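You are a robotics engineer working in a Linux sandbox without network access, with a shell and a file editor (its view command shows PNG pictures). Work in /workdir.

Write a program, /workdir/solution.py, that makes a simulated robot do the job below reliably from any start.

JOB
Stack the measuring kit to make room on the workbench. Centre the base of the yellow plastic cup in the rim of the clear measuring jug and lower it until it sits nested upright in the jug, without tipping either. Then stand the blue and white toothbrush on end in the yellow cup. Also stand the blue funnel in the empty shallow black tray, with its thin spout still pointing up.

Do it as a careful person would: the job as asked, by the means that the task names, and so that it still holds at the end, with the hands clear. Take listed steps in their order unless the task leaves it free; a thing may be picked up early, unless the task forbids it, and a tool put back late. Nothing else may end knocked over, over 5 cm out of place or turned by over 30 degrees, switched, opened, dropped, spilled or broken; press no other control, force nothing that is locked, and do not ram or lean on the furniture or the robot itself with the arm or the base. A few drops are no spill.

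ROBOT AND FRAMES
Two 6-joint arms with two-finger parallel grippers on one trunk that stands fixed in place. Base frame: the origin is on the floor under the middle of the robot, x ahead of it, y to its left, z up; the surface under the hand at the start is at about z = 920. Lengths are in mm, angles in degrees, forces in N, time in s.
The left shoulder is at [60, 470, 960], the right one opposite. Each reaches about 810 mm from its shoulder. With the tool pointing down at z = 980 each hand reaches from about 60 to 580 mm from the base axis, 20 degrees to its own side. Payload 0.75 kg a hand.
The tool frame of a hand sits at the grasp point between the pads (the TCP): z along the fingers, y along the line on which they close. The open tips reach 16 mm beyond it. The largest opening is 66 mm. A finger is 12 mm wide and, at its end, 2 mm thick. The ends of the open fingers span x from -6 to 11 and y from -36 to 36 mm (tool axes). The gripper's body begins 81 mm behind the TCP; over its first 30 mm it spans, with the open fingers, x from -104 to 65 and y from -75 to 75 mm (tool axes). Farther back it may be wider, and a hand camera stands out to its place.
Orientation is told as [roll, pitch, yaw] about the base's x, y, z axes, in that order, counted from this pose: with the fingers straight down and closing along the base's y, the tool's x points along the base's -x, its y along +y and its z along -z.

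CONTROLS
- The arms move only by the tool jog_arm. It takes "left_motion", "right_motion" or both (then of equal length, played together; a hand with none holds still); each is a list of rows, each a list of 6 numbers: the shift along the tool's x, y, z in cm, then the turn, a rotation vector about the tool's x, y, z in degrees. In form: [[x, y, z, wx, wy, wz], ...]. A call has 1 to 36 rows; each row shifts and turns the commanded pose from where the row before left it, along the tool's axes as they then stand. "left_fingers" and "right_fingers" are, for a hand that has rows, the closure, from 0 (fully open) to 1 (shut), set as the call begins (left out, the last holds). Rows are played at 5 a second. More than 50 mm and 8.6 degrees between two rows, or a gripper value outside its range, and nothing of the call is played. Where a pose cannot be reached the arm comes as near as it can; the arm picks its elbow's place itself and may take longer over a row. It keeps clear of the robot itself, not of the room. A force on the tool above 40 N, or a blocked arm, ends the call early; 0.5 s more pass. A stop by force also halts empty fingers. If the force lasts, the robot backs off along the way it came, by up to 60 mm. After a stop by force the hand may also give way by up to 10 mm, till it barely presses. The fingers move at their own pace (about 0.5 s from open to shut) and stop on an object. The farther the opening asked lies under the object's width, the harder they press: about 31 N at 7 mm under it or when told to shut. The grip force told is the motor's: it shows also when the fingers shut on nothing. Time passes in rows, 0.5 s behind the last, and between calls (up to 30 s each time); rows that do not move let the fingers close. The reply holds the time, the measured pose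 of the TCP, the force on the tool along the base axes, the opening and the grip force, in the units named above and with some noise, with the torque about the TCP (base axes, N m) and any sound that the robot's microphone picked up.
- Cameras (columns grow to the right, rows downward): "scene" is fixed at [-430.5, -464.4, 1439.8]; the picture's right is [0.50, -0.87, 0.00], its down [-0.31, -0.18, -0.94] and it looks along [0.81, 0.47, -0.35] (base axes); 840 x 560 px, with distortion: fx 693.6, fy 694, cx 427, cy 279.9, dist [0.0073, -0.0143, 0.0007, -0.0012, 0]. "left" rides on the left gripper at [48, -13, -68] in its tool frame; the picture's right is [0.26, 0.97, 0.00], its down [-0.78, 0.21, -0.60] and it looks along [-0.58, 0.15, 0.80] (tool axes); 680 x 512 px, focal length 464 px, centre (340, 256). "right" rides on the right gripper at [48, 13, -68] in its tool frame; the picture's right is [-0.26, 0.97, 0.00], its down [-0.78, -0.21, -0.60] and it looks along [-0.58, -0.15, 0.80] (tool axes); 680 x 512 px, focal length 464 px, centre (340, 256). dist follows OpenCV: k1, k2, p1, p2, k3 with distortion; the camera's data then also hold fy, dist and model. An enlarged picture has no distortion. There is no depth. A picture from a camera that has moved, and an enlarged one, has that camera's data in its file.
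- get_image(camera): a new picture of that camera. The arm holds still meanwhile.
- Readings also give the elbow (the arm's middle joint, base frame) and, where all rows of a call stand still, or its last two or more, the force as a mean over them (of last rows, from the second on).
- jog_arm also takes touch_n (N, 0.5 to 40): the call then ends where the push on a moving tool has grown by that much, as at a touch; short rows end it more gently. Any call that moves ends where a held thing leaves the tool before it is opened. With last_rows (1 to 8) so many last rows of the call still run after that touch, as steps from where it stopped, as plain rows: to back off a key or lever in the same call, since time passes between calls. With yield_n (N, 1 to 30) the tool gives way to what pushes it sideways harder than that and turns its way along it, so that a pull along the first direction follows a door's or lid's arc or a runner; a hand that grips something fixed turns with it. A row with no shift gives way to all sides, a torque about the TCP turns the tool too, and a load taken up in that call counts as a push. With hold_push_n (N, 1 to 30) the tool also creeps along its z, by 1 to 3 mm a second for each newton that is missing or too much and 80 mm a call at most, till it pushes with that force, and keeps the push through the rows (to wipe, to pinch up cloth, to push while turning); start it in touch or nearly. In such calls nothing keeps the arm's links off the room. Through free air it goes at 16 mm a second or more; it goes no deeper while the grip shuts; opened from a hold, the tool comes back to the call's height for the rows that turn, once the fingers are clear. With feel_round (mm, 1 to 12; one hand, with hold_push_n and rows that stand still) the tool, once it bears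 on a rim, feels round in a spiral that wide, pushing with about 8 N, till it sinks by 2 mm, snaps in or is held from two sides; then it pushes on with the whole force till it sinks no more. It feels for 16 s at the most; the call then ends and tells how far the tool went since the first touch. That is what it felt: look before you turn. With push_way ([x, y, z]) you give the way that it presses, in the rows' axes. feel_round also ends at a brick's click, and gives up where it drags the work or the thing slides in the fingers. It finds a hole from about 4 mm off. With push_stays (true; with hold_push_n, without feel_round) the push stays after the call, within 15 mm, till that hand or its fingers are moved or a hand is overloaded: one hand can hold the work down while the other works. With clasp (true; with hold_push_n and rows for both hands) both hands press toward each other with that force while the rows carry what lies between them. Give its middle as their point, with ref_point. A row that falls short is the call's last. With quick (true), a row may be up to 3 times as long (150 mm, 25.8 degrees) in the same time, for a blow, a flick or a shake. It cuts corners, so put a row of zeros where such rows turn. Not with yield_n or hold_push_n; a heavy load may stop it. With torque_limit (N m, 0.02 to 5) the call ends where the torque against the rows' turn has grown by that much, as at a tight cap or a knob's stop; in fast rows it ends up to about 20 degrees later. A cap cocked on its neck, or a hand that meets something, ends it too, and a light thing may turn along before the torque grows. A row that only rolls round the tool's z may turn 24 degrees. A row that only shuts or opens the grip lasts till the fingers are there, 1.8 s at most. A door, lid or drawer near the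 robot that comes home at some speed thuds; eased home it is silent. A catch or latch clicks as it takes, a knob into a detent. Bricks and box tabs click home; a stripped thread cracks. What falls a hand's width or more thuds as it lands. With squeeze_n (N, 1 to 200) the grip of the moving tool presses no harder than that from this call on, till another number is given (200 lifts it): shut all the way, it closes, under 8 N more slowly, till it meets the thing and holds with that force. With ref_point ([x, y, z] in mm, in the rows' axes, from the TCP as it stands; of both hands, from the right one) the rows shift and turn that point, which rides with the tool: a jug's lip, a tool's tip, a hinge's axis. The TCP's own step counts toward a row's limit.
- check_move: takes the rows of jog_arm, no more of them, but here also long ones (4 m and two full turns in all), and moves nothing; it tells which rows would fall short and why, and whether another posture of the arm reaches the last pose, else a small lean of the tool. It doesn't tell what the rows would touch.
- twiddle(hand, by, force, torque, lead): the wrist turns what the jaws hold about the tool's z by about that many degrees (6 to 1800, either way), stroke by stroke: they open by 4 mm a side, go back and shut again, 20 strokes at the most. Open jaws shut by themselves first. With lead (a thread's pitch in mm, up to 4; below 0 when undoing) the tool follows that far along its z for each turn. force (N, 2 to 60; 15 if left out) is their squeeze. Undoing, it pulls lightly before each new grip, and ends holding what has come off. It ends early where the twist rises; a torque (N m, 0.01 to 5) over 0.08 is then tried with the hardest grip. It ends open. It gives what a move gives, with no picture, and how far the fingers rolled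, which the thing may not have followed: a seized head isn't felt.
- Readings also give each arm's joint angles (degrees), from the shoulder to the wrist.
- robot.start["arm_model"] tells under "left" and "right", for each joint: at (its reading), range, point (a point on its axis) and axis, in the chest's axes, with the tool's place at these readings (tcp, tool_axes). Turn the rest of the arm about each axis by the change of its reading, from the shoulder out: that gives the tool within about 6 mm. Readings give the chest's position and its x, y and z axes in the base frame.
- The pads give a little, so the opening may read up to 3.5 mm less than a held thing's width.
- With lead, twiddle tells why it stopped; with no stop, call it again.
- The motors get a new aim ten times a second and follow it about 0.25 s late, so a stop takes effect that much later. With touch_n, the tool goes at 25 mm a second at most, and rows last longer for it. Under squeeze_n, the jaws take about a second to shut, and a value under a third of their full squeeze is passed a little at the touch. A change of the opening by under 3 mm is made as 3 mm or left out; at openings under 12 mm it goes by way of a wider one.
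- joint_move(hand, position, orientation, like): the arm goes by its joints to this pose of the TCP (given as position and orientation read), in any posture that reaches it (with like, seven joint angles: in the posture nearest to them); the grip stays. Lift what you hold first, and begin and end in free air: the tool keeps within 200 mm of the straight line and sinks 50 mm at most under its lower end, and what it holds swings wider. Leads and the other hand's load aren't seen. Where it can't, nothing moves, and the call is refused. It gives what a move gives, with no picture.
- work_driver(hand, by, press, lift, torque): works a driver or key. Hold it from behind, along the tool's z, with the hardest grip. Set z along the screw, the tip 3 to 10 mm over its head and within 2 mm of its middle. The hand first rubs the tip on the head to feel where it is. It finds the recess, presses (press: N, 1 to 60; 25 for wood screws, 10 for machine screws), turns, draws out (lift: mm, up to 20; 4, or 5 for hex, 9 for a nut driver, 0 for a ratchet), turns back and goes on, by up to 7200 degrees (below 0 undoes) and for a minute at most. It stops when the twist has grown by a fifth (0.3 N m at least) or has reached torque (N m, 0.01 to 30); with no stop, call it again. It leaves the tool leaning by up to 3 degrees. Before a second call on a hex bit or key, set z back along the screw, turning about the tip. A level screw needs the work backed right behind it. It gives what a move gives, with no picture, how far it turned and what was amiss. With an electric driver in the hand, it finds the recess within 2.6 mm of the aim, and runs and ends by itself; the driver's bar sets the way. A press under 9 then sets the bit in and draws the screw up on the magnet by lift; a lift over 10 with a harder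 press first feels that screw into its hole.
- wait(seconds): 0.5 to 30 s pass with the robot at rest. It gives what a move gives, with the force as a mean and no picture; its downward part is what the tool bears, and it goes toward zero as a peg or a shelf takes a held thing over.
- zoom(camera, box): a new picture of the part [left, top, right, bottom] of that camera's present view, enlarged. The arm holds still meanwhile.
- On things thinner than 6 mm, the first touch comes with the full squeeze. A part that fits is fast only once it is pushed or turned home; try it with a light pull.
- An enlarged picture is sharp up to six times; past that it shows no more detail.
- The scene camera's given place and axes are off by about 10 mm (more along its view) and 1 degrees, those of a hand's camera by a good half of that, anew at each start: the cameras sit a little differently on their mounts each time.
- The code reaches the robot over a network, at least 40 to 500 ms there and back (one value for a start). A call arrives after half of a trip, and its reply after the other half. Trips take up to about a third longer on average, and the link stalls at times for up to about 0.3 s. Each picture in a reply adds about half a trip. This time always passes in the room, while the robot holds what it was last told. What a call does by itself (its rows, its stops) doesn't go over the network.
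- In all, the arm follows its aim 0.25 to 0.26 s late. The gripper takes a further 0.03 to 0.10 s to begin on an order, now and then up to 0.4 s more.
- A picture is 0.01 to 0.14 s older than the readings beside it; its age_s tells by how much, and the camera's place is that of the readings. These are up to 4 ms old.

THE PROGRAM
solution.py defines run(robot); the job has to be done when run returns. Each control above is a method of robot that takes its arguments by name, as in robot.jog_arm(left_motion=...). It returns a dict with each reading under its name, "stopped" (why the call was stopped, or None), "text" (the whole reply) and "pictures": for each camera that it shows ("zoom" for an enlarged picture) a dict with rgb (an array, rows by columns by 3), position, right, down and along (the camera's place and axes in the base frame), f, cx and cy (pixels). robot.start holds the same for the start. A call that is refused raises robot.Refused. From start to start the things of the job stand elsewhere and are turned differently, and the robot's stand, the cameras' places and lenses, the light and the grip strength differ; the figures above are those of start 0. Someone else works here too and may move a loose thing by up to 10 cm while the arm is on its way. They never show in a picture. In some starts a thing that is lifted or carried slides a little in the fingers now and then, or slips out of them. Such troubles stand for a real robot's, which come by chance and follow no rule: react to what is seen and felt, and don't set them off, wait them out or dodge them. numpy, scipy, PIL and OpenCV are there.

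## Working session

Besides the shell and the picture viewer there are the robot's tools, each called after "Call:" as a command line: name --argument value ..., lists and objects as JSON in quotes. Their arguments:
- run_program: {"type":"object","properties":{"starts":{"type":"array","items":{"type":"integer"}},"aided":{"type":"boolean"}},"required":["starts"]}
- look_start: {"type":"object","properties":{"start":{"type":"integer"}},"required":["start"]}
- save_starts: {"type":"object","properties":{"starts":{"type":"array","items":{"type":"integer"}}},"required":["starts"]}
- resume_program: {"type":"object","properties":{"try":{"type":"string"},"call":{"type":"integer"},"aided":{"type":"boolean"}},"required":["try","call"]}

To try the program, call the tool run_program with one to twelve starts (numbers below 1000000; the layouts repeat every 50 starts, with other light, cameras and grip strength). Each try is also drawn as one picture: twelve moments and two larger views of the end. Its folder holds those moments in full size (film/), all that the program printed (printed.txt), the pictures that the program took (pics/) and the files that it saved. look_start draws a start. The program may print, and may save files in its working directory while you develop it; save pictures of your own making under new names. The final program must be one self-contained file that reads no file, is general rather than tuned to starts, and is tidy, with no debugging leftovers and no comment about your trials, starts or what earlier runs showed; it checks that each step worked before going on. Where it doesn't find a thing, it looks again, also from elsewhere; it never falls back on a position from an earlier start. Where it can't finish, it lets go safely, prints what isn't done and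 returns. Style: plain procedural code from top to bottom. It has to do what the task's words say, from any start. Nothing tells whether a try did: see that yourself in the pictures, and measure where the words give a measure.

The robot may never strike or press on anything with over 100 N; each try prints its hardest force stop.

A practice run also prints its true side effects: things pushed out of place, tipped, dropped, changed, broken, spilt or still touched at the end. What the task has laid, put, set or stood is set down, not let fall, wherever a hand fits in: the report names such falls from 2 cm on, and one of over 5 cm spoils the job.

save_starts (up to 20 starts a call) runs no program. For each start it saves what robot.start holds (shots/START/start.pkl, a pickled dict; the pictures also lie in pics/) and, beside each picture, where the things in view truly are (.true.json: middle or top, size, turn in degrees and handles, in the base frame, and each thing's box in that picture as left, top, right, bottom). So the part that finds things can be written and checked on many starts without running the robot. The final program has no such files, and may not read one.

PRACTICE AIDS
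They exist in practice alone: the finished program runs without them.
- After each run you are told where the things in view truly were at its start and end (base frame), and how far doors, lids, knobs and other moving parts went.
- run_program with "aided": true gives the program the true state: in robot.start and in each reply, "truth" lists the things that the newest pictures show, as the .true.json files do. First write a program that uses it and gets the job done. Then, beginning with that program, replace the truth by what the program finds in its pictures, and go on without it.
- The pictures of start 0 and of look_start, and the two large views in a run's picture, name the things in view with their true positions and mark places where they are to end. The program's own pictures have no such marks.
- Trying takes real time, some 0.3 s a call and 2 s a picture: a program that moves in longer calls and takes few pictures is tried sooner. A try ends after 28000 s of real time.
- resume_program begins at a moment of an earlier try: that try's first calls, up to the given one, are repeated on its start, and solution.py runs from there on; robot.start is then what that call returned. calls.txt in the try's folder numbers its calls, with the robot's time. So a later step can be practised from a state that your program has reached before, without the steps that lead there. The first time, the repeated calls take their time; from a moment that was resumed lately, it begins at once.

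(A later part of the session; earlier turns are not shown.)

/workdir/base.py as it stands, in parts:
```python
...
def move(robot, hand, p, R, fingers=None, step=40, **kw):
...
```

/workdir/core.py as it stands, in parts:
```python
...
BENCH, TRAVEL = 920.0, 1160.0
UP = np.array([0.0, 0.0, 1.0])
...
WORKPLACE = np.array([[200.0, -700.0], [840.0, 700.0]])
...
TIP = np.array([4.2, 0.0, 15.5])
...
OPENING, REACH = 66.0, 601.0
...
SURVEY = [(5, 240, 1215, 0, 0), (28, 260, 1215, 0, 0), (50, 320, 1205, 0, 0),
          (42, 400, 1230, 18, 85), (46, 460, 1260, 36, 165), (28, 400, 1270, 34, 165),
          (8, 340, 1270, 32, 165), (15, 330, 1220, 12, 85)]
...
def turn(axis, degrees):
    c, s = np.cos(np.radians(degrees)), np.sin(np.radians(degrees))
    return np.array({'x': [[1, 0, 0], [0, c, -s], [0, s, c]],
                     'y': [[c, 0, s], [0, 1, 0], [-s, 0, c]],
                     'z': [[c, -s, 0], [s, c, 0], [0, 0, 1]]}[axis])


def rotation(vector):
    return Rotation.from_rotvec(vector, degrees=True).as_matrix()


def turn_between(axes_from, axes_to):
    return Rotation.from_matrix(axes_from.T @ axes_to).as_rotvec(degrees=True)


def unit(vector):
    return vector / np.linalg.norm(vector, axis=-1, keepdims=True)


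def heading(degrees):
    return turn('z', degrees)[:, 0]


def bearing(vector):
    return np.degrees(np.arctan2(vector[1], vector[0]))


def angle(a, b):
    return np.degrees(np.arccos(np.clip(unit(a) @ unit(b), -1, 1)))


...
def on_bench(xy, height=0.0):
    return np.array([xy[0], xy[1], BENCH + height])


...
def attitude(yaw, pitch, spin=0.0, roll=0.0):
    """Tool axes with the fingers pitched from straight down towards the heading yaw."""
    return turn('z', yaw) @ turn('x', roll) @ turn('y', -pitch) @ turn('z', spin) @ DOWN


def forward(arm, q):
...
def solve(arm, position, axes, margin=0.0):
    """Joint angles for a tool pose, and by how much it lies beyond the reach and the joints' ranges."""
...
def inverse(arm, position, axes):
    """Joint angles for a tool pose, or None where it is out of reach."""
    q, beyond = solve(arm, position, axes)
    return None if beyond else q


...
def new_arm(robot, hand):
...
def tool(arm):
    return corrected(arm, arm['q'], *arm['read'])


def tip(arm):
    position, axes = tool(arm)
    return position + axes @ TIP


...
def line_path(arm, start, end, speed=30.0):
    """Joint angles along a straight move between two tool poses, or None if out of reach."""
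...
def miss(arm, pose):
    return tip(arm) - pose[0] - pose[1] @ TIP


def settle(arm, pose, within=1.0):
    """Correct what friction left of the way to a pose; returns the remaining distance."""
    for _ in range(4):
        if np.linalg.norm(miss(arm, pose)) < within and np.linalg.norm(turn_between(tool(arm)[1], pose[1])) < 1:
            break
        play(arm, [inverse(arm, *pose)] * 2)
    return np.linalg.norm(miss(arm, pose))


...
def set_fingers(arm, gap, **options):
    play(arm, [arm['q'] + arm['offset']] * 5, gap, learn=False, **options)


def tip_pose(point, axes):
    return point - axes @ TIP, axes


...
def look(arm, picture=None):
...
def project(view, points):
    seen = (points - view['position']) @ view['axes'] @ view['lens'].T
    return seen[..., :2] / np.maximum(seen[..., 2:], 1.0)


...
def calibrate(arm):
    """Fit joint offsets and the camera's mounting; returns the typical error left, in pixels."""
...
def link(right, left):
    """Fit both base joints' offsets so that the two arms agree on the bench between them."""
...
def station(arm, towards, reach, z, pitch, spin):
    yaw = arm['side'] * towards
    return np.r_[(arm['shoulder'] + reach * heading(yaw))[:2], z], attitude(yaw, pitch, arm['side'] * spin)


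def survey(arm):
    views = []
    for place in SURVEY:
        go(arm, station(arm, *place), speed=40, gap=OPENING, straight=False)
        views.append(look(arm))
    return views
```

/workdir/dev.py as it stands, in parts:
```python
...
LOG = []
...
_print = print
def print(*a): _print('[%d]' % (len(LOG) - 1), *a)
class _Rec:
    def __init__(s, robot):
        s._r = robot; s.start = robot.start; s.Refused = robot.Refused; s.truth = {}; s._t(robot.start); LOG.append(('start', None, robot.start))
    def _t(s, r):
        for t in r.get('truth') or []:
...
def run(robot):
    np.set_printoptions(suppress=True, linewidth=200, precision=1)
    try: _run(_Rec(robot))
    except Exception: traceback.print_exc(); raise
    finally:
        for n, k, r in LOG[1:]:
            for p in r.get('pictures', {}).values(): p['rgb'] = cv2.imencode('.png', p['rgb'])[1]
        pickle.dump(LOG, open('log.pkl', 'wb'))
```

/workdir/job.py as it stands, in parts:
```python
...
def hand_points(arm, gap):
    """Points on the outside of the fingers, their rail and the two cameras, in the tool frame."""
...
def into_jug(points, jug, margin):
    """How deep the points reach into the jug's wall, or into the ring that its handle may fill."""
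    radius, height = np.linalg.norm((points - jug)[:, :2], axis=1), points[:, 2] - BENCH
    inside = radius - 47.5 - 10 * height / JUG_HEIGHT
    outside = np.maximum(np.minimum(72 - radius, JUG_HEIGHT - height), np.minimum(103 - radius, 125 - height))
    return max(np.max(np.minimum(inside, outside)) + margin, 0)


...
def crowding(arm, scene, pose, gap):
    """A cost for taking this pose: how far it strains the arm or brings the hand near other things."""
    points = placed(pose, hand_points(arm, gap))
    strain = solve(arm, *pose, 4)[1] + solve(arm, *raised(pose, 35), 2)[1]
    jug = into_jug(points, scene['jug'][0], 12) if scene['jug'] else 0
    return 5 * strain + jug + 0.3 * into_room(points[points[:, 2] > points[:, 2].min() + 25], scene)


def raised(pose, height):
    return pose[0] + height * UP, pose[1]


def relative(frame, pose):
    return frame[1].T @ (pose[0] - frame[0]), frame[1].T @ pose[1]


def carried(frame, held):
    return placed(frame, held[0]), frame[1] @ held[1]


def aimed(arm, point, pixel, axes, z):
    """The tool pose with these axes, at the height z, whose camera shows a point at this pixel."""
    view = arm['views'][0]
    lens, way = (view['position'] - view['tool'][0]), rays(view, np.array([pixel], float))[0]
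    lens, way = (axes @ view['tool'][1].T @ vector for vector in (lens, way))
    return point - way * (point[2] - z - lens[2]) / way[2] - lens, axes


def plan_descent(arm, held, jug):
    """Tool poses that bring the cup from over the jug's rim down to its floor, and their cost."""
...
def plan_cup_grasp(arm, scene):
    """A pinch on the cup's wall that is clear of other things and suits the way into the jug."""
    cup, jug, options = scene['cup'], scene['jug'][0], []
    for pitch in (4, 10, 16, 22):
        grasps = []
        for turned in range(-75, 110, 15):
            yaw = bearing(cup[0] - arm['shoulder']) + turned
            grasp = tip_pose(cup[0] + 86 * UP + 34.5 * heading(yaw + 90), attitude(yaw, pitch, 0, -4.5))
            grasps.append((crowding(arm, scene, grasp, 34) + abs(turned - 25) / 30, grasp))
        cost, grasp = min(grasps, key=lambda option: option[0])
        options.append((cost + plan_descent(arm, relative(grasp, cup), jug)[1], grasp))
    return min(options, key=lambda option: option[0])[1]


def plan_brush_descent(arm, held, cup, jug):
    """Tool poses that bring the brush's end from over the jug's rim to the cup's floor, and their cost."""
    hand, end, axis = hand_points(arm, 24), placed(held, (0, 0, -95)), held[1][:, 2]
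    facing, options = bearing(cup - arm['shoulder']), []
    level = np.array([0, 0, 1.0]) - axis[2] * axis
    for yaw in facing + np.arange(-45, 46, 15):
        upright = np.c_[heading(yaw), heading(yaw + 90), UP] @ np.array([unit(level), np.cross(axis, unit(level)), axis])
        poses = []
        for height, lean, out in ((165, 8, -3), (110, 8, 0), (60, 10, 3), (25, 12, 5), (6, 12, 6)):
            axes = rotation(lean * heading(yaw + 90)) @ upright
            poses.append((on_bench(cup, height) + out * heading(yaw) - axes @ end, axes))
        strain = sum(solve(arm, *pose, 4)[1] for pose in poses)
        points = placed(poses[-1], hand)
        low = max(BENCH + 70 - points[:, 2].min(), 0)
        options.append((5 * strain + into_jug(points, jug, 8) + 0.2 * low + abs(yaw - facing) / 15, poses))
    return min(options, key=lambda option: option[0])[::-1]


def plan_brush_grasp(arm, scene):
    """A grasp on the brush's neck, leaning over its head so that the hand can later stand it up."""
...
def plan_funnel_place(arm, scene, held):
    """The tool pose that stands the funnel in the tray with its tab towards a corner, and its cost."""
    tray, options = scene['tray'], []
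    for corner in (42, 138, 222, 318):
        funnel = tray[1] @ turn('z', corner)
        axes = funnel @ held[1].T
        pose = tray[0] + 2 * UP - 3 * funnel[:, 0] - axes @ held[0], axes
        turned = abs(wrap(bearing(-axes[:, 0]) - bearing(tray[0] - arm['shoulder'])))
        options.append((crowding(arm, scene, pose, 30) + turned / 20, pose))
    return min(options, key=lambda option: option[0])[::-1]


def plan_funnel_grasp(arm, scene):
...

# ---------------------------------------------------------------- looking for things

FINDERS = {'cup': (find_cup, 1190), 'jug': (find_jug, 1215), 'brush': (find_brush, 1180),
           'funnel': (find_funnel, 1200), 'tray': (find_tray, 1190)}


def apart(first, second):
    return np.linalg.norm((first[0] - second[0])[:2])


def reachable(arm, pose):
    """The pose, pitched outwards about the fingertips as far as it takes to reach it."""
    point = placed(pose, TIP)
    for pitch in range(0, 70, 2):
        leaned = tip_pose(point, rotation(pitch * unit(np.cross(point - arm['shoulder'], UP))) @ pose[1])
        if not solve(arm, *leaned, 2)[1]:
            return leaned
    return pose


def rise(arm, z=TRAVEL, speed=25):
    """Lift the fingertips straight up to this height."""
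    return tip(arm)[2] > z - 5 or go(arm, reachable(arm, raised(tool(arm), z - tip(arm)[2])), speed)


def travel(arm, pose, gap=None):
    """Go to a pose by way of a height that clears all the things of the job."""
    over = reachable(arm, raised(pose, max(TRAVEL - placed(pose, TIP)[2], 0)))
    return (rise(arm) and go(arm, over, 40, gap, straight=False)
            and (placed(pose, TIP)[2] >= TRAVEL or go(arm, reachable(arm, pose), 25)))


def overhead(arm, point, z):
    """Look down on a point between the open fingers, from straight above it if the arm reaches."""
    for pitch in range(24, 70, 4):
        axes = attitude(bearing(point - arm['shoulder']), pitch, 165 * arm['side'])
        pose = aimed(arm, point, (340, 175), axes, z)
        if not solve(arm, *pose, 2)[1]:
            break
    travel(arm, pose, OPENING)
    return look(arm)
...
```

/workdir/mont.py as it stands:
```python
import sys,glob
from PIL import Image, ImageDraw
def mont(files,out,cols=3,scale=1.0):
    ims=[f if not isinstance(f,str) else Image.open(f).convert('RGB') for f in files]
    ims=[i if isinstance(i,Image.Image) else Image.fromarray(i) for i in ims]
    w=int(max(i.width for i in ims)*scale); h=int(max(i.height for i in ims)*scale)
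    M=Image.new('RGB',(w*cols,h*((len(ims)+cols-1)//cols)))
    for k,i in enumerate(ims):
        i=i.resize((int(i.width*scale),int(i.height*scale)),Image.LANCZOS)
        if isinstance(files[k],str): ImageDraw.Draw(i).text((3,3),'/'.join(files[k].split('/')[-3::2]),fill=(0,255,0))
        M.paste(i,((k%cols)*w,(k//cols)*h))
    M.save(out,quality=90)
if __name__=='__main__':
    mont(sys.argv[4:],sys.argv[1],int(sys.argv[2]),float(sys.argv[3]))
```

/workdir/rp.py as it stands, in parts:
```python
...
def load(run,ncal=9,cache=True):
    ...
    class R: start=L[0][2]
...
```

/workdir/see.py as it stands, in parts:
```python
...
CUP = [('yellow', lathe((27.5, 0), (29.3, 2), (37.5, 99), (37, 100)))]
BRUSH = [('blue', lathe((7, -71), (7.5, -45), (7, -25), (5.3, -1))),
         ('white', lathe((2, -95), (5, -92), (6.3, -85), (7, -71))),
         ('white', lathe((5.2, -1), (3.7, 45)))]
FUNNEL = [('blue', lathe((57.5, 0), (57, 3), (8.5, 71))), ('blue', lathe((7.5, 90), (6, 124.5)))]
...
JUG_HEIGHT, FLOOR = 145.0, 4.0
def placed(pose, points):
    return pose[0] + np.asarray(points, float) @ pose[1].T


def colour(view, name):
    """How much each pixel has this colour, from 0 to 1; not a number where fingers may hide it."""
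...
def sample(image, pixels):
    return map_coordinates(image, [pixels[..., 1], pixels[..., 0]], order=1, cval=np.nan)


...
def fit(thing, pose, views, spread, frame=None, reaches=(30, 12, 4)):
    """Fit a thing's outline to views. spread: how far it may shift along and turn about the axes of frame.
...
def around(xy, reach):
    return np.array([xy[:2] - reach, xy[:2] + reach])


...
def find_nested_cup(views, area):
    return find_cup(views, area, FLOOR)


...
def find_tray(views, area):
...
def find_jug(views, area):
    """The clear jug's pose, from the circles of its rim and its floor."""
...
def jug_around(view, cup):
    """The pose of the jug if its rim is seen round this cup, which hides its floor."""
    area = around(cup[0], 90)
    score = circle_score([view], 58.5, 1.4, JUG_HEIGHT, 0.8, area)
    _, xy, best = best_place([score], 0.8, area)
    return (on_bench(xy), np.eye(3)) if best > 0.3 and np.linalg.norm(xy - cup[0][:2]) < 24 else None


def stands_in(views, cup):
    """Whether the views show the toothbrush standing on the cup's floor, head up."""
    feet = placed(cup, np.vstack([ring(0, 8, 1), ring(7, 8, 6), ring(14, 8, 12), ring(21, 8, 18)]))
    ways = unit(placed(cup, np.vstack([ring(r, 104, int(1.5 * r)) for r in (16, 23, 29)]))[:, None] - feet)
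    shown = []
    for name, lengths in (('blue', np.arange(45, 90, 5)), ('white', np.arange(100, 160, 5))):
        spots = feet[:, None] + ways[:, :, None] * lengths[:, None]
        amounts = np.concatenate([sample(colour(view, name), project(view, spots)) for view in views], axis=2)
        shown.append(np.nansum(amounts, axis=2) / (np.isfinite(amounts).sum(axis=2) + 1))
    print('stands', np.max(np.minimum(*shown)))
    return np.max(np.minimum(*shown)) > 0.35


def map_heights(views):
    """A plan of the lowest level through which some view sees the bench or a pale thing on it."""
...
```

```bash
cd /workdir && python3 - <<'E'
s=open('job.py').read()
head=s[:s.index('# ---------------------------------------------------------------- looking for things')]
head=head.replace("for pitch in (4, 10, 16, 22):","for pitch in range(4, 35, 6):")
head=head.replace("for height, lean, out in ((165, 8, -3), (110, 8, 0), (60, 10, 3), (25, 12, 5), (6, 12, 6)):","for height, lean, out in ((165, 8, -3), (110, 8, 0), (60, 9, 4), (25, 10, 7), (6, 10, 8)):")
head=head.replace("pose = tray[0] + 2 * UP - 3 * funnel[:, 0] - axes @ held[0], axes","pose = tray[0] + FLOOR * UP - 3 * funnel[:, 0] - axes @ held[0], axes")
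head=head.replace("strain = solve(arm, *pose, 4)[1] + solve(arm, *raised(pose, 35), 2)[1]","strain = solve(arm, *pose, 4)[1] + solve(arm, *raised(pose, 35), 4)[1]")
tail='''# ---------------------------------------------------------------- looking for things

FINDERS = {'cup': find_cup, 'jug': find_jug, 'nested cup': find_nested_cup, 'brush': find_brush,
           'funnel': find_funnel, 'tray': find_tray}


def apart(first, second):
    return np.linalg.norm((first[0] - second[0])[:2])


def reachable(arm, pose):
    """The pose, pitched outwards about the fingertips as far as it takes to reach it."""
    point = placed(pose, TIP)
    for pitch in range(0, 70, 2):
        leaned = tip_pose(point, rotation(pitch * unit(np.cross(point - arm['shoulder'], UP))) @ pose[1])
        if not solve(arm, *leaned, 2)[1]:
            return leaned
    return pose


def rise(arm, z=TRAVEL, speed=25):
    """Lift the fingertips straight up to this height."""
    return tip(arm)[2] > z - 5 or go(arm, reachable(arm, raised(tool(arm), z - tip(arm)[2])), speed)


def travel(arm, pose, gap=None, z=TRAVEL, speed=40):
    """Go to a pose by way of a height at which the fingertips clear the things of the job."""
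    lower = max(z - placed(pose, TIP)[2], 0)
    return (rise(arm, z) and go(arm, reachable(arm, raised(pose, lower)), speed, gap, straight=False)
            and (not lower or go(arm, reachable(arm, pose), 25)))


def overhead(arm, point, z):
    """Look down on a point between the open fingers, from straight above it if the arm reaches."""
    poses = [aimed(arm, point, (340, 175), attitude(bearing(point - arm['shoulder']), pitch, spin * arm['side']), z)
             for pitch in range(24, 70, 4) for spin in (165, 155, 145)]
    travel(arm, min(poses, key=lambda pose: solve(arm, *pose, 2)[1]), OPENING)
    return look(arm)


def locate(arm, scene, name):
    """Find a thing afresh from above, looking round if it is not where it was; returns that view."""
    for tries in range(4):
        guess, seen = scene[name], None
        if guess:
            view = overhead(arm, guess[0] + 30 * UP, 1215 if name in ('jug', 'nested cup') else 1190)
            seen = FINDERS[name]([view], around(guess[0], 250))
            if seen and apart(seen, guess) < 30:
                scene[name] = seen
                return view
        if not seen:
            print(f'looking round for the {name}')
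            rise(arm)
            seen = FINDERS[name](survey(arm), WORKPLACE)
        if not seen and (tries or not guess):
            return None
        scene[name] = seen or guess
    return None


def post(arm, scene, name, pitch, attempt):
    """Stand the idle arm where it sees a thing from the side, and align its view with the scene."""
    away, arm['bias'] = scene[name][0] - arm['shoulder'], None
    for k in range(attempt, attempt + 3):
        poses = [station(arm, arm['side'] * bearing(away) + (0, -8, 8)[k % 3], np.linalg.norm(away[:2]) - back,
                         1190, pitch, 0) for back in range(260 + 30 * (k % 3), 480, 20)]
        travel(arm, min(poses, key=lambda pose: solve(arm, *pose, 2)[1]), OPENING)
        seen = FINDERS[name]([look(arm)], around(scene[name][0], 200))
        print('post', name, seen and scene[name][0] - seen[0])
        if seen:
            arm['bias'] = (scene[name][0] - seen[0]) * (apart(seen, scene[name]) < 12)
            return


def watch(arm, scene, name):
    """The posted arm's view, and whether the thing is 'still', 'moved' or 'gone'; notes where it went."""
    view = look(arm)
    if arm['bias'] is None:
        return view, 'still'
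    view['position'] = view['position'] + arm['bias']
    seen = FINDERS[name]([view], around(scene[name][0], 220))
    print('watch', name, seen and seen[0] - scene[name][0])
    if seen and apart(seen, scene[name]) < 8:
        return view, 'still'
    print(f'the {name} is not where it was')
    scene[name] = seen or scene[name]
    return view, 'moved' if seen else 'gone'


# ---------------------------------------------------------------- holding things

# For each thing: its model, the opening before the pinch and the range of openings that hold it.
GRIPS = {'cup': (CUP, 34, 0.9, 7), 'brush': (BRUSH, 30, 4, 12), 'funnel': (FUNNEL, 40, 9, 19)}


def holds(arm, name):
    return GRIPS[name][2] < arm['gap'] < GRIPS[name][3]


def close_in(arm, scene, name, grasp, far, near):
    """Come to the offset near from a grasp, following the thing by sight; the grasp, or None if it has gone."""
    thing, gap = GRIPS[name][:2]
    if not travel(arm, (grasp[0] + far, grasp[1]), OPENING):
        return None
    for k in range(4):
        seen, agree, share = fit(thing, scene[name], [look(arm)], [5, 5, 0, 0, 0, 3] if name == 'brush' else [5, 5, 2, 0, 0, 0])
        moved = apart(seen, scene[name])
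        print('close', name, agree, round(share, 2), seen[0] - scene[name][0])
        if agree < 20 or share < 0.45 or moved > 12:
            break
        grasp, scene[name] = carried(seen, relative(scene[name], grasp)), seen
        if k and moved < 3.5:
            return grasp
        if not go(arm, reachable(arm, (grasp[0] + near, grasp[1])), 20, gap):
            return None
        settle(arm, reachable(arm, (grasp[0] + near, grasp[1])), 1.5)
    print(f'the {name} is not where it was')
    return None


def pinch(arm, scene, name):
    """Shut the fingers on a thing and lift it a little; returns how it lies in the hand, or None."""
    arm['picked'] = tool(arm)
    if (any(set_fingers(arm, 0) for _ in range(3)) and holds(arm, name)
            and go(arm, reachable(arm, raised(arm['picked'], 20)), 8) and holds(arm, name)):
        return relative(arm['picked'], scene[name])
    print(f'the fingers do not hold the {name}', arm['gap'])
    return None


def in_hand(arm, name, held, views):
    """How a held thing lies in the tool frame now, or None: it can slide on the pads and turn between them."""
    frame, fits = tool(arm), []
    for pivot in (0, -12, 12, -24, 24, -36, 36):
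        start = carried(frame, carried((TIP - turn('y', pivot) @ TIP, turn('y', pivot)), held))
        fits.append(fit(GRIPS[name][0], start, views, [4, 1.5, 5, 2.5, 10, 2.5], (tip(arm), frame[1]), (50, 25, 10, 4)))
        pose, agree, share = max(fits, key=lambda found: found[1])
        if share > 0.5:
            break
    now = relative(frame, pose)
    print('in hand', len(fits), agree, round(share, 2), now[0], now[1][:, 2] * 57.3, 'was', held[0], held[1][:, 2] * 57.3, 'gap', arm['gap'])
    return now if holds(arm, name) and agree > 20 and share > 0.3 else None


def follow(arm, poses, speed, **options):
    """Pass through tool poses in one move."""
    path, start = [], tool(arm)
    for pose in poses:
        swing = turn_between(start[1], pose[1])
        count = int(max(np.linalg.norm(pose[0] - start[0]), 4 * np.linalg.norm(swing)) / speed) + 1
        path += [inverse(arm, start[0] + t * (pose[0] - start[0]), start[1] @ rotation(t * swing))
                 for t in np.arange(1, count + 1) / count]
        start = pose
    return all(q is not None for q in path) and play(arm, path + path[-1:], **options)


def let_go(arm, name):
    """Set a thing that is still held down where it was picked up; then lift the empty hand clear."""
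    if holds(arm, name):
        print(f'putting the {name} back')
        if np.linalg.norm(tool(arm)[0] - arm['picked'][0]) > 60:
            travel(arm, raised(arm['picked'], 30), z=1245 if name == 'brush' else 1185, speed=25)
        go(arm, arm['picked'], 6, learn=False)
    if arm['gap'] < 20:
        set_fingers(arm, 24)
    rise(arm)


# ---------------------------------------------------------------- the cup

def take_cup(arm, scene):
    """Pinch the cup's wall and lift it; returns how it lies in the hand, or None."""
    grasp = plan_cup_grasp(arm, scene)
    grasp = close_in(arm, scene, 'cup', grasp, 75 * UP + 35 * unit(grasp[1][:, 0] * [1, 1, 0]), 32 * UP)
    if not (grasp and go(arm, grasp, 10)):
        return None
    settle(arm, grasp, 2)
    held = pinch(arm, scene, 'cup')
    return held and in_hand(arm, 'cup', held, [look(arm)])


def peek_at_jug(arm, scene, entry):
    """Carry the cup to where the hand's camera sees the jug past it; whether it is found from there."""
    pose = aimed(arm, scene['jug'][0] + 90 * UP, (520, 95), entry[1], entry[0][2] + 5)
    seen = go(arm, reachable(arm, pose), 20) and find_jug([look(arm)], around(scene['jug'][0], 200))
    print('peek', seen and seen[0] - scene['jug'][0])
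    scene['jug'] = seen or scene['jug']
    return bool(seen)


def lower_cup(arm, observer, scene, held):
    """Centre the held cup over the jug, lower it to the jug's floor and open the fingers."""
    if not rise(arm, 1185, 20):
        return
    peeked = False
    for _ in range(5):
        entry = plan_descent(arm, held, scene['jug'][0])[0][0]
        if not go(arm, reachable(arm, entry), 20):
            return
        before, held = held, in_hand(arm, 'cup', held, [look(arm)])
        if not held:
            return
        state = watch(observer, scene, 'jug')[1]
        if state == 'gone' and not peeked:
            peeked = peek_at_jug(arm, scene, entry)
            if not peeked:
                return
        elif state != 'moved' and np.linalg.norm(held[0] - before[0]) < 6:
            break
    else:
        return
    poses = plan_descent(arm, held, scene['jug'][0])[0]
    held = follow(arm, poses[1:5], 12) and in_hand(arm, 'cup', held, [look(arm)])
    if not held:
        return
    poses = plan_descent(arm, held, scene['jug'][0])[0]
    if not follow(arm, poses[5:7], 8):
        return
    settle(arm, poses[6], 1.5)
    follow(arm, poses[7:], 4, learn=False)
    print('down', miss(arm, poses[7]))
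    set_fingers(arm, 12)
    follow(arm, [raised(tool(arm), 20), poses[4], poses[3]], 10)
    set_fingers(arm, 24)
    scene['cup'] = scene['jug']


def nest_cup(arm, observer, scene):
    for attempt in range(7):
        view = locate(arm, scene, 'cup')
        jug = view and jug_around(view, scene['cup'])
        if jug:
            scene['jug'], scene['nested cup'] = jug, find_nested_cup([view], around(jug[0], 100))
            return bool(scene['nested cup'])
        if not view or attempt == 6 or not locate(arm, scene, 'jug'):
            return False
        post(observer, scene, 'jug', 28, attempt)
        held = take_cup(arm, scene)
        if held:
            lower_cup(arm, observer, scene, held)
        let_go(arm, 'cup')


# ---------------------------------------------------------------- the toothbrush

def take_brush(arm, scene):
    """Pinch the brush's neck, the fingertips just clear of the bench, and lift it."""
    grasp = plan_brush_grasp(arm, scene)
    far = aimed(arm, placed(scene['brush'], (0, 0, -15)), (340, 130), grasp[1], grasp[0][2] + 85)[0] - grasp[0]
    grasp = close_in(arm, scene, 'brush', grasp, far, 22 * UP)
    if not (grasp and go(arm, raised(grasp, 7), 8)):
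        return None
    settle(arm, raised(grasp, 7), 1.2)
    go(arm, raised(grasp, -2), 3, gap=20, learn=False)
    print('brush down', miss(arm, grasp), angle(grasp[1][:, 2], -UP))
    go(arm, raised(tool(arm), 1.2), 3, learn=False)
    print('brush up', miss(arm, grasp))
    return pinch(arm, scene, 'brush')


def lower_brush(arm, observer, scene, held):
    """Turn the held brush upright over the cup, lower its end to the cup's floor and open the fingers."""
    if not rise(arm, 1195, 20):
        return
    for k in range(6):
        poses = plan_brush_descent(arm, held, scene['nested cup'][0], scene['jug'][0])[0]
        if not go(arm, reachable(arm, raised(poses[0], 0 if k else 15)), 20, straight=k > 0):
            return
        jug = relative(scene['nested cup'], scene['jug'])
        view, state = watch(observer, scene, 'nested cup')
        scene['jug'] = carried(scene['nested cup'], jug)
        look(arm)
        before, held = held, in_hand(arm, 'brush', held, [view])
        if state == 'gone' or not held:
            return
        if k and state == 'still' and np.linalg.norm(placed(held, (0, 0, -95)) - placed(before, (0, 0, -95))) < 6:
            break
    else:
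        return
    poses = plan_brush_descent(arm, held, scene['nested cup'][0], scene['jug'][0])[0]
    if not follow(arm, poses[1:4], 12):
        return
    follow(arm, poses[4:], 4, learn=False)
    print('down', miss(arm, poses[4]))
    look(observer)
    set_fingers(arm, 24)
    position, axes = tool(arm)
    go(arm, reachable(arm, (position - 45 * axes[:, 2], axes)), 12)


def stand_brush(arm, observer, scene):
    for attempt in range(6):
        post(observer, scene, 'nested cup', 32, attempt)
        if not locate(arm, scene, 'brush'):
            return False
        held = take_brush(arm, scene)
        if held:
            lower_brush(arm, observer, scene, held)
        let_go(arm, 'brush')
        view = held and locate(arm, scene, 'nested cup')
        if view and any(stands_in(seen, scene['nested cup']) for seen in (view, look(observer))):
            cell = (scene['jug'][0][:2] - WORKPLACE[0])[::-1] / 5
            cv2.circle(scene['heights'], (int(cell[0]), int(cell[1])), 16, 200, -1)
            return True
        scene['jug'] = view and jug_around(view, scene['nested cup']) or scene['jug']
    return False


# ---------------------------------------------------------------- the funnel

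def take_funnel(arm, scene):
    """Pinch the funnel's spout and lift it; returns how it lies in the hand, or None."""
    grasp = plan_funnel_grasp(arm, scene)
    back = unit(grasp[1][:, 0] * [1, 1, 0])
    grasp = close_in(arm, scene, 'funnel', grasp, 60 * UP + 70 * back, 34 * UP + 20 * back)
    if not (grasp and go(arm, grasp, 10)):
        return None
    settle(arm, grasp, 1.5)
    held = pinch(arm, scene, 'funnel')
    return held and in_hand(arm, 'funnel', held, [look(arm)])


def lower_funnel(arm, observer, scene, held):
    """Carry the held funnel over the tray, lower it to the tray's floor and open the fingers."""
    if not rise(arm, tip(arm)[2] + 25, 12):
        return
    for _ in range(5):
        pose = plan_funnel_place(arm, scene, held)[0]
        if not go(arm, reachable(arm, raised(pose, 38)), 15):
            return
        view, state = watch(observer, scene, 'tray')
        held = in_hand(arm, 'funnel', held, [view, look(arm)])
        if state == 'gone' or not held:
            return
        if state == 'still':
            break
    else:
        return
    pose = plan_funnel_place(arm, scene, held)[0]
    if not go(arm, raised(pose, 22), 8):
        return
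    settle(arm, raised(pose, 22), 2)
    go(arm, raised(pose, -1), 5, learn=False)
    print('down', miss(arm, pose))
    set_fingers(arm, 36)
    scene['funnel'] = scene['tray']


def in_tray(view, funnel):
    """Whether the funnel, as seen from above in this view, stands level on the tray's floor."""
    tray = find_tray([view], around(funnel[0], 200))
    pose = fit(FUNNEL, raised(funnel, FLOOR), [view], [3, 3, 2, 5, 5, 0])[0]
    print('in tray', tray and relative(tray, pose)[0], angle(pose[1][:, 2], UP))
    return bool(tray) and np.abs(relative(tray, pose)[0][:2]).max() < 17 and angle(pose[1][:, 2], UP) < 5.5


def stand_funnel(arm, observer, scene):
    for attempt in range(7):
        view = locate(arm, scene, 'funnel')
        if view and in_tray(view, scene['funnel']):
            return True
        if not view or attempt == 6 or not locate(arm, scene, 'tray'):
            return False
        post(observer, scene, 'tray', 16, attempt)
        held = take_funnel(arm, scene)
        if held:
            lower_funnel(arm, observer, scene, held)
        let_go(arm, 'funnel')


# ---------------------------------------------------------------- the job

def look_round(robot, right, left):
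    """Calibrate both arms and find the things of the job."""
    for arm in (right, left):
        arm['views'] = [look(arm, robot.start['pictures'][arm['hand']])] + survey(arm)
        print('cal', calibrate(arm), arm['offset'], arm['mount'])
    link(right, left)
    scene = {name: FINDERS[name](arm['views'], WORKPLACE)
             for arm, names in ((right, ('cup', 'jug', 'brush')), (left, ('funnel', 'tray'))) for name in names}
    scene['heights'] = map_heights(right['views'] + left['views'])
    return scene


def run(robot):
    right, left = new_arm(robot, 'right'), new_arm(robot, 'left')
    scene = look_round(robot, right, left)
    nested = nest_cup(right, left, scene)
    done = {'the cup nested in the jug': nested,
            'the toothbrush stood in the cup': nested and stand_brush(right, left, scene),
            'the funnel stood in the tray': stand_funnel(left, right, scene)}
    for arm in (right, left):
        travel(arm, station(arm, *SURVEY[0]), OPENING)
    for step, worked in done.items():
        print(('done: ' if worked else 'NOT done: ') + step)
'''
open('job.py','w').write(head+tail)
s=open('core.py').read()
s=s.replace("""    play(arm, [arm['q'] + arm['offset']] * 5, gap, learn=False, **options)""","""    return play(arm, [arm['q'] + arm['offset']] * 5, gap, learn=False, **options)""")
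s=s.replace('''    """Correct what friction left of the way to a pose; returns the remaining distance."""
    for _ in range(4):
        if np.linalg.norm(miss(arm, pose)) < within and np.linalg.norm(turn_between(tool(arm)[1], pose[1])) < 1:
            break
        play(arm, [inverse(arm, *pose)] * 2)
    return np.linalg.norm(miss(arm, pose))
''','''    """Correct what friction left of the way to a pose."""
    goal = inverse(arm, *pose)
    for _ in range(4):
        there = np.linalg.norm(miss(arm, pose)) < within and np.linalg.norm(turn_between(tool(arm)[1], pose[1])) < 1
        if goal is None or there or not play(arm, [goal] * 3):
            break
''')
open('core.py','w').write(s)
s=open('see.py').read()
s=s.replace("if best > 0.3 and np.linalg.norm(xy - cup[0][:2]) < 24 else None","if best > 0.48 and np.linalg.norm(xy - cup[0][:2]) < 26 else None")
s=s.replace('''def stands_in(views, cup):
    """Whether the views show''','''def stands_in(view, cup):
    """Whether the view shows''')
s=s.replace("amounts = np.concatenate([sample(colour(view, name), project(view, spots)) for view in views], axis=2)","amounts = sample(colour(view, name), project(view, spots))")
open('see.py','w').write(s)
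s=open('dev.py').read()
s=s.replace("def print(*a): _print('[%d]' % (len(LOG) - 1), *a)","""_F = []
def print(*a):
    if not _F: _F.append(open('dev.txt', 'w'))
    _print('[%d]' % (len(LOG) - 1), *a, file=_F[0], flush=True)
    if str(a[0]).startswith('NOT'): _print(*a)""")
s=s.replace("except Exception: traceback.print_exc(); raise","except Exception: print(traceback.format_exc()); raise")
open('dev.py','w').write(s)
E
cat > kin.py <<'E'
"""kinematic dry run: perfect robot, truth instead of pictures; reports unreachable moves and clearances"""
import sys,pickle,builtins,traceback
from multiprocessing import Pool
from rp import *
exec(open('job.py').read())
LAY=pickle.load(open('layouts.pkl','rb'))
A0,V0=load('010_start0')
H=map_heights(A0['right']['views']+A0['left']['views'])*0
def one(seed):
    rng=np.random.default_rng(seed); l=LAY[seed%20]; notes=[]
    def P(n,z=0): t=l[n]; return on_bench(t.get('centre',t.get('top')),z),turn('z',t['yaw'])
    W={'cup':(P('plastic cup')[0],np.eye(3)),'funnel':P('funnel'),'tray':P('draining tray')}
    W['jug']=(P('jug^')[0] if 'jug^' in l else P('measuring jug')[0] if 'measuring jug' in l else on_bench((420,-90)),np.eye(3))
    b=P('cleaning toothbrush',5); W['brush']=(b[0],b[1]@turn('y',90))
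    who=None
    if seed>=20:
        who=['cup','brush','funnel','cup','jug','tray'][(seed//20)%6]
        for _ in range(100):
            p=W[who][0]+rng.uniform(45,100)*heading(rng.uniform(0,360)); R={'cup':40,'brush':20,'funnel':70,'tray':100,'jug':75}
            def pts(n,p): return [p+W[n][1][:,2]*k for k in (-90,-45,0,45,90)] if n=='brush' else [p]
            if 300<p[0]<620 and all(np.linalg.norm((a-c)[:2])>R[who]+R[n]+10 for n in R if n!=who for a in pts(who,p) for c in pts(n,W[n][0])): W[who]=(p,W[who][1]); break
    G=globals(); arms={h:dict(a) for h,a in A0.items()}; held={}; worst={}
    for a in arms.values():
        a['offset']=np.r_[0,rng.normal(0,[.3,.3,2,2,2])]; a['q']=inverse(a,*station(a,*SURVEY[-1]))-a['offset']; a['read']=forward(a,a['q']); a['gap']=66
    def note(k,v):
        if v>worst.get(k,(0,))[0]: worst[k]=(round(v),sys._getframe(3).f_code.co_name+'<'+sys._getframe(4).f_code.co_name+'<'+sys._getframe(5).f_code.co_name)
    def play(arm,path,gap=None,**k):
        if gap is not None:
            if gap==0:
                n=min(('cup','brush','funnel'),key=lambda n:np.linalg.norm((W[n][0]-tip(arm))[:2])); held[arm['hand']]=(n,relative(tool(arm),W[n])); gap={'cup':3,'brush':8,'funnel':15}[n]
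            elif arm['hand'] in held:
                n=held.pop(arm['hand'])[0]
                if n=='cup': W['cup']=(on_bench(W['cup'][0]),np.eye(3)); notes.append('off%d'%apart(W['cup'],W['jug']))
                if n=='funnel': W['funnel']=(on_bench(W['funnel'][0]),W['funnel'][1])
            arm['gap']=gap
        for q in path:
            arm['q']=q-arm['offset']; arm['read']=forward(arm,arm['q']); T=tool(arm); pts=placed(T,hand_points(arm,arm['gap']))
            note('hand-jug',into_jug(pts,W['jug'][0],0)); note('hand-bench',BENCH-3-pts[:,2].min())
            if arm['hand'] in held:
                n,h=held[arm['hand']]; W[n]=carried(T,h); p=np.vstack([placed(W[n],x) for _,x in GRIPS[n][0]]); note(n+'-jug',into_jug(p,W['jug'][0],3)); note(n+'-bench',BENCH-4-p[:,2].min())
            if W['brush'][0][2]>1000 and held.get(arm['hand'],[0])[0]!='brush' and arm['gap']>30:
                d=np.linalg.norm((pts-W['jug'][0])[:,:2],axis=1); note('hand-brush',np.max(np.minimum(75-d,1130-pts[:,2])))
        return True
    G['play']=play; G['look']=lambda arm:{'position':np.zeros(3)}
    for n in FINDERS: FINDERS[n]=(lambda n:lambda v,a:W['cup' if n=='nested cup' else n])(n)
    G['find_nested_cup']=FINDERS['cup']; G['find_tray']=FINDERS['tray']; G['find_jug']=FINDERS['jug']
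    G['fit']=lambda t,p,*a,**k:(p,100,1.0)
    G['jug_around']=lambda v,c:W['jug'] if apart(c,W['jug'])<26 else None
    G['stands_in']=lambda v,c:W['brush'][0][2]>1000
    G['print']=lambda *a:notes.append(a[0]) if str(a[0]).startswith(('putting','the ')) else None
    go0=G.setdefault('go0',G['go']); f0=G.setdefault('f0',G['follow'])
    def go(arm,pose,*a,**k):
        if inverse(arm,*pose) is None: notes.append('unreach:'+sys._getframe(1).f_code.co_name+'<'+sys._getframe(2).f_code.co_name+str(solve(arm,*pose)[0].round()))
        elif k.get('straight',True) and line_path(arm,tool(arm),pose,a[0] if a else 30) is None: notes.append('noline:'+sys._getframe(1).f_code.co_name+'<'+sys._getframe(2).f_code.co_name)
        return go0(arm,pose,*a,**k)
    def follow(*a,**k):
        r=f0(*a,**k)
        if not r: notes.append('nofollow:'+sys._getframe(1).f_code.co_name)
        return r
    G['go']=go; G['follow']=follow
    scene=dict(W,heights=H.copy())
    try: r=[nest_cup(arms['right'],arms['left'],scene)]; r+=[r[0] and stand_brush(arms['right'],arms['left'],scene),stand_funnel(arms['left'],arms['right'],scene)]
    except Exception: return seed,traceback.format_exc()
    notes=list(dict.fromkeys(notes)); worst={k:v for k,v in worst.items() if v[0]>0}
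    if all(r) and not worst and len(notes)==1 and int(notes[0][3:])<16: return None
    return seed,who,who and W[who][0][:2].round(),r,notes[:5],worst
if __name__=='__main__':
    with Pool() as p:
        for r in p.imap(one,range(int(sys.argv[1]),int(sys.argv[2]))):
            if r: builtins.print(*r)
E
nproc; time OMP_NUM_THREADS=1 python3 kin.py 0 20 | cut -c1-330
```

```text
2
0 Traceback (most recent call last):
  File "/workdir/kin.py", line 62, in one
    try: r=[nest_cup(arms['right'],arms['left'],scene)]; r+=[r[0] and stand_brush(arms['right'],arms['left'],scene),stand_funnel(arms['left'],arms['right'],scene)]
            ~~~~~~~~^^^^^^^^^^^^^^^^^^^^^^^^^^^^^^^^^^
  File "<string>", line 376, in nest_cup
  File "<string>", line 192, in locate
  File "<string>", line 183, in overhead
  File "<string>", line 175, in travel
  File "/workdir/kin.py", line 55, in go
    return go0(arm,pose,*a,**k)
  File "<string>", line 240, in go
  File "<string>", line 186, in play
AttributeError: type object 'R' has no attribute 'jog_arm'

1 Traceback (most recent call last):
  File "/workdir/kin.py", line 62, in one
    try: r=[nest_cup(arms['right'],arms['left'],scene)]; r+=[r[0] and stand_brush(arms['right'],arms['left'],scene),stand_funnel(arms['left'],arms['right'],scene)]
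            ~~~~~~~~^^^^^^^^^^^^^^^^^^^^^^^^^^^^^^^^^^
  File "<string>", line 376, in nest_cup
  File "<string>", line 192, in locate
  File "<string>", line 183, in overhead
  File "<string>", line 175, in travel
  File "/workdir/kin.py", line 55, in go
    return go0(arm,pose,*a,**k)
  File "<string>", line 240, in go
  File "<string>", line 186, in play
AttributeError: type object 'R' has no attribute 'jog_arm'

2 Traceback (most recent call last):
  File "/workdir/kin.py", line 62, in one
    try: r=[nest_cup(arms['right'],arms['left'],scene)]; r+=[r[0] and stand_brush(arms['right'],arms['left'],scene),stand_funnel(arms['left'],arms['right'],scene)]
            ~~~~~~~~^^^^^^^^^^^^^^^^^^^^^^^^^^^^^^^^^^
  File "<string>", line 376, in nest_cup
  File "<string>", line 192, in locate
  File "<string>", line 183, in overhead
  File "<string>", line 175, in travel
  File "/workdir/kin.py", line 55, in go
    return go0(arm,pose,*a,**k)
  File "<string>", line 240, in go
  File "<string>", line 186, in play
AttributeError: type object 'R' has no attribute 'jog_arm'

3 Traceback (most recent call last):
  File "/workdir/kin.py", line 62, in one
    try: r=[nest_cup(arms['right'],arms['left'],scene)]; r+=[r[0] and stand_brush(arms['right'],arms['left'],scene),stand_funnel(arms['left'],arms['right'],scene)]
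            ~~~~~~~~^^^^^^^^^^^^^^^^^^^^^^^^^^^^^^^^^^
  File "<string>", line 376, in nest_cup
  File "<string>", line 192, in locate
  File "<string>", line 183, in overhead
  File "<string>", line 175, in travel
  File "/workdir/kin.py", line 55, in go
    return go0(arm,pose,*a,**k)
  File "<string>", line 240, in go
  File "<string>", line 186, in play
AttributeError: type object 'R' has no attribute 'jog_arm'

4 Traceback (most recent call last):
  File "/workdir/kin.py", line 62, in one
    try: r=[nest_cup(arms['right'],arms['left'],scene)]; r+=[r[0] and stand_brush(arms['right'],arms['left'],scene),stand_funnel(arms['left'],arms['right'],scene)]
            ~~~~~~~~^^^^^^^^^^^^^^^^^^^^^^^^^^^^^^^^^^
  File "<string>", line 376, in nest_cup
  File "<string>", line 192, in locate
  File "<string>", line 183, in overhead
  File "<string>", line 175, in travel
  File "/workdir/kin.py", line 55, in go
    return go0(arm,pose,*a,**k)
  File "<string>", line 240, in go
  File "<string>", line 186, in play
AttributeError: type object 'R' has no attribute 'jog_arm'

5 Traceback (most recent call last):
  File "/workdir/kin.py", line 62, in one
    try: r=[nest_cup(arms['right'],arms['left'],scene)]; r+=[r[0] and stand_brush(arms['right'],arms['left'],scene),stand_funnel(arms['left'],arms['right'],scene)]
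            ~~~~~~~~^^^^^^^^^^^^^^^^^^^^^^^^^^^^^^^^^^
  File "<string>", line 376, in nest_cup
  File "<string>", line 192, in locate
  File "<string>", line 183, in overhead
  File "<string>", line 175, in travel
  File "/workdir/kin.py", line 55, in go
    return go0(arm,pose,*a,**k)
  File "<string>", line 240, in go
  File "<string>", line 186, in play
AttributeError: type object 'R' has no attribute 'jog_arm'

6 Traceback (most recent call last):
  File "/workdir/kin.py", line 62, in one
    try: r=[nest_cup(arms['right'],arms['left'],scene)]; r+=[r[0] and stand_brush(arms['right'],arms['left'],scene),stand_funnel(arms['left'],arms['right'],scene)]
            ~~~~~~~~^^^^^^^^^^^^^^^^^^^^^^^^^^^^^^^^^^
  File "<string>", line 376, in nest_cup
  File "<string>", line 192, in locate
  File "<string>", line 183, in overhead
  File "<string>", line 175, in travel
  File "/workdir/kin.py", line 55, in go
    return go0(arm,pose,*a,**k)
  File "<string>", line 240, in go
  File "<string>", line 186, in play
AttributeError: type object 'R' has no attribute 'jog_arm'

7 Traceback (most recent call last):
  File "/workdir/kin.py", line 62, in one
    try: r=[nest_cup(arms['right'],arms['left'],scene)]; r+=[r[0] and stand_brush(arms['right'],arms['left'],scene),stand_funnel(arms['left'],arms['right'],scene)]
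            ~~~~~~~~^^^^^^^^^^^^^^^^^^^^^^^^^^^^^^^^^^
  File "<string>", line 376, in nest_cup
  File "<string>", line 192, in locate
  File "<string>", line 183, in overhead
  File "<string>", line 175, in travel
  File "/workdir/kin.py", line 55, in go
    return go0(arm,pose,*a,**k)
  File "<string>", line 240, in go
  File "<string>", line 186, in play
AttributeError: type object 'R' has no attribute 'jog_arm'

8 Traceback (most recent call last):
  File "/workdir/kin.py", line 62, in one
    try: r=[nest_cup(arms['right'],arms['left'],scene)]; r+=[r[0] and stand_brush(arms['right'],arms['left'],scene),stand_funnel(arms['left'],arms['right'],scene)]
            ~~~~~~~~^^^^^^^^^^^^^^^^^^^^^^^^^^^^^^^^^^
  File "<string>", line 376, in nest_cup
  File "<string>", line 192, in locate
  File "<string>", line 183, in overhead
  File "<string>", line 175, in travel
  File "/workdir/kin.py", line 55, in go
    return go0(arm,pose,*a,**k)
  File "<string>", line 240, in go
  File "<string>", line 186, in play
AttributeError: type object 'R' has no attribute 'jog_arm'

9 Traceback (most recent call last):
  File "/workdir/kin.py", line 62, in one
    try: r=[nest_cup(arms['right'],arms['left'],scene)]; r+=[r[0] and stand_brush(arms['right'],arms['left'],scene),stand_funnel(arms['left'],arms['right'],scene)]
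            ~~~~~~~~^^^^^^^^^^^^^^^^^^^^^^^^^^^^^^^^^^
  File "<string>", line 376, in nest_cup
  File "<string>", line 192, in locate
  File "<string>", line 183, in overhead
  File "<string>", line 175, in travel
  File "/workdir/kin.py", line 55, in go
    return go0(arm,pose,*a,**k)
  File "<string>", line 240, in go
  File "<string>", line 186, in play
AttributeError: type object 'R' has no attribute 'jog_arm'

10 Traceback (most recent call last):
  File "/workdir/kin.py", line 62, in one
    try: r=[nest_cup(arms['right'],arms['left'],scene)]; r+=[r[0] and stand_brush(arms['right'],arms['left'],scene),stand_funnel(arms['left'],arms['right'],scene)]
            ~~~~~~~~^^^^^^^^^^^^^^^^^^^^^^^^^^^^^^^^^^
  File "<string>", line 376, in nest_cup
  File "<string>", line 192, in locate
  File "<string>", line 183, in overhead
  File "<string>", line 175, in travel
  File "/workdir/kin.py", line 55, in go
    return go0(arm,pose,*a,**k)
  File "<string>", line 240, in go
  File "<string>", line 186, in play
AttributeError: type object 'R' has no attribute 'jog_arm'

11 Traceback (most recent call last):
  File "/workdir/kin.py", line 62, in one
    try: r=[nest_cup(arms['right'],arms['left'],scene)]; r+=[r[0] and stand_brush(arms['right'],arms['left'],scene),stand_funnel(arms['left'],arms['right'],scene)]
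            ~~~~~~~~^^^^^^^^^^^^^^^^^^^^^^^^^^^^^^^^^^
  File "<string>", line 376, in nest_cup
  File "<string>", line 192, in locate
  File "<string>", line 183, in overhead
  File "<string>", line 175, in travel
  File "/workdir/kin.py", line 55, in go
    return go0(arm,pose,*a,**k)
  File "<string>", line 240, in go
  File "<string>", line 186, in play
AttributeError: type object 'R' has no attribute 'jog_arm'

12 Traceback (most recent call last):
  File "/workdir/kin.py", line 62, in one
    try: r=[nest_cup(arms['right'],arms['left'],scene)]; r+=[r[0] and stand_brush(arms['right'],arms['left'],scene),stand_funnel(arms['left'],arms['right'],scene)]
            ~~~~~~~~^^^^^^^^^^^^^^^^^^^^^^^^^^^^^^^^^^
  File "<string>", line 376, in nest_cup
  File "<string>", line 192, in locate
  File "<string>", line 183, in overhead
  File "<string>", line 175, in travel
  File "/workdir/kin.py", line 55, in go
    return go0(arm,pose,*a,**k)
  File "<string>", line 240, in go
  File "<string>", line 186, in play
AttributeError: type object 'R' has no attribute 'jog_arm'

13 Traceback (most recent call last):
  File "/workdir/kin.py", line 62, in one
    try: r=[nest_cup(arms['right'],arms['left'],scene)]; r+=[r[0] and stand_brush(arms['right'],arms['left'],scene),stand_funnel(arms['left'],arms['right'],scene)]
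            ~~~~~~~~^^^^^^^^^^^^^^^^^^^^^^^^^^^^^^^^^^
  File "<string>", line 376, in nest_cup
  File "<string>", line 192, in locate
  File "<string>", line 183, in overhead
  File "<string>", line 175, in travel
  File "/workdir/kin.py", line 55, in go
    return go0(arm,pose,*a,**k)
  File "<string>", line 240, in go
  File "<string>", line 186, in play
AttributeError: type object 'R' has no attribute 'jog_arm'

14 Traceback (most recent call last):
  File "/workdir/kin.py", line 62, in one
    try: r=[nest_cup(arms['right'],arms['left'],scene)]; r+=[r[0] and stand_brush(arms['right'],arms['left'],scene),stand_funnel(arms['left'],arms['right'],scene)]
            ~~~~~~~~^^^^^^^^^^^^^^^^^^^^^^^^^^^^^^^^^^
  File "<string>", line 376, in nest_cup
  File "<string>", line 192, in locate
  File "<string>", line 183, in overhead
  File "<string>", line 175, in travel
  File "/workdir/kin.py", line 55, in go
    return go0(arm,pose,*a,**k)
  File "<string>", line 240, in go
  File "<string>", line 186, in play
AttributeError: type object 'R' has no attribute 'jog_arm'

15 Traceback (most recent call last):
  File "/workdir/kin.py", line 62, in one
    try: r=[nest_cup(arms['right'],arms['left'],scene)]; r+=[r[0] and stand_brush(arms['right'],arms['left'],scene),stand_funnel(arms['left'],arms['right'],scene)]
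            ~~~~~~~~^^^^^^^^^^^^^^^^^^^^^^^^^^^^^^^^^^
  File "<string>", line 376, in nest_cup
  File "<string>", line 192, in locate
  File "<string>", line 183, in overhead
  File "<string>", line 175, in travel
  File "/workdir/kin.py", line 55, in go
    return go0(arm,pose,*a,**k)
  File "<string>", line 240, in go
  File "<string>", line 186, in play
AttributeError: type object 'R' has no attribute 'jog_arm'

16 Traceback (most recent call last):
  File "/workdir/kin.py", line 62, in one
    try: r=[nest_cup(arms['right'],arms['left'],scene)]; r+=[r[0] and stand_brush(arms['right'],arms['left'],scene),stand_funnel(arms['left'],arms['right'],scene)]
            ~~~~~~~~^^^^^^^^^^^^^^^^^^^^^^^^^^^^^^^^^^
  File "<string>", line 376, in nest_cup
  File "<string>", line 192, in locate
  File "<string>", line 183, in overhead
  File "<string>", line 175, in travel
  File "/workdir/kin.py", line 55, in go
    return go0(arm,pose,*a,**k)
  File "<string>", line 240, in go
  File "<string>", line 186, in play
AttributeError: type object 'R' has no attribute 'jog_arm'

17 Traceback (most recent call last):
  File "/workdir/kin.py", line 62, in one
    try: r=[nest_cup(arms['right'],arms['left'],scene)]; r+=[r[0] and stand_brush(arms['right'],arms['left'],scene),stand_funnel(arms['left'],arms['right'],scene)]
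            ~~~~~~~~^^^^^^^^^^^^^^^^^^^^^^^^^^^^^^^^^^
  File "<string>", line 376, in nest_cup
  File "<string>", line 192, in locate
  File "<string>", line 183, in overhead
  File "<string>", line 175, in travel
  File "/workdir/kin.py", line 55, in go
    return go0(arm,pose,*a,**k)
  File "<string>", line 240, in go
  File "<string>", line 186, in play
AttributeError: type object 'R' has no attribute 'jog_arm'

18 Traceback (most recent call last):
  File "/workdir/kin.py", line 62, in one
    try: r=[nest_cup(arms['right'],arms['left'],scene)]; r+=[r[0] and stand_brush(arms['right'],arms['left'],scene),stand_funnel(arms['left'],arms['right'],scene)]
            ~~~~~~~~^^^^^^^^^^^^^^^^^^^^^^^^^^^^^^^^^^
  File "<string>", line 376, in nest_cup
  File "<string>", line 192, in locate
  File "<string>", line 183, in overhead
  File "<string>", line 175, in travel
  File "/workdir/kin.py", line 55, in go
    return go0(arm,pose,*a,**k)
  File "<string>", line 240, in go
  File "<string>", line 186, in play
AttributeError: type object 'R' has no attribute 'jog_arm'

19 Traceback (most recent call last):
  File "/workdir/kin.py", line 62, in one
    try: r=[nest_cup(arms['right'],arms['left'],scene)]; r+=[r[0] and stand_brush(arms['right'],arms['left'],scene),stand_funnel(arms['left'],arms['right'],scene)]
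            ~~~~~~~~^^^^^^^^^^^^^^^^^^^^^^^^^^^^^^^^^^
  File "<string>", line 376, in nest_cup
  File "<string>", line 192, in locate
  File "<string>", line 183, in overhead
  File "<string>", line 175, in travel
  File "/workdir/kin.py", line 55, in go
    return go0(arm,pose,*a,**k)
  File "<string>", line 240, in go
  File "<string>", line 186, in play
AttributeError: type object 'R' has no attribute 'jog_arm'

real	0m2.606s
user	0m2.197s
sys	0m0.419s
```

```bash
cd /workdir && sed -i "s|^exec(open('job.py').read())|for f in ('core','see','job'): exec(open(f+'.py').read())|" kin.py && time OMP_NUM_THREADS=1 python3 kin.py 0 20 | cut -c1-300 | head -24
```

```text
2 None None [True, True, True] ['off10', 'nofollow:lower_cup'] {'cup-jug': (7, 'go<pinch<take_cup'), 'hand-jug': (7, 'go<lower_brush<stand_brush')}
9 None None [True, True, True] ['off4', 'nofollow:lower_cup'] {'hand-jug': (1, 'lower_cup<nest_cup<one')}
15 None None [True, True, True] ['off4'] {'hand-jug': (8, 'lower_brush<stand_brush<one')}
16 None None [True, True, True] ['off4'] {'hand-jug': (7, 'go<lower_brush<stand_brush')}
17 None None [True, True, True] ['off7', 'nofollow:lower_cup'] {'hand-jug': (1, 'lower_cup<nest_cup<one')}
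real	0m17.329s
user	0m31.544s
sys	0m0.427s
```

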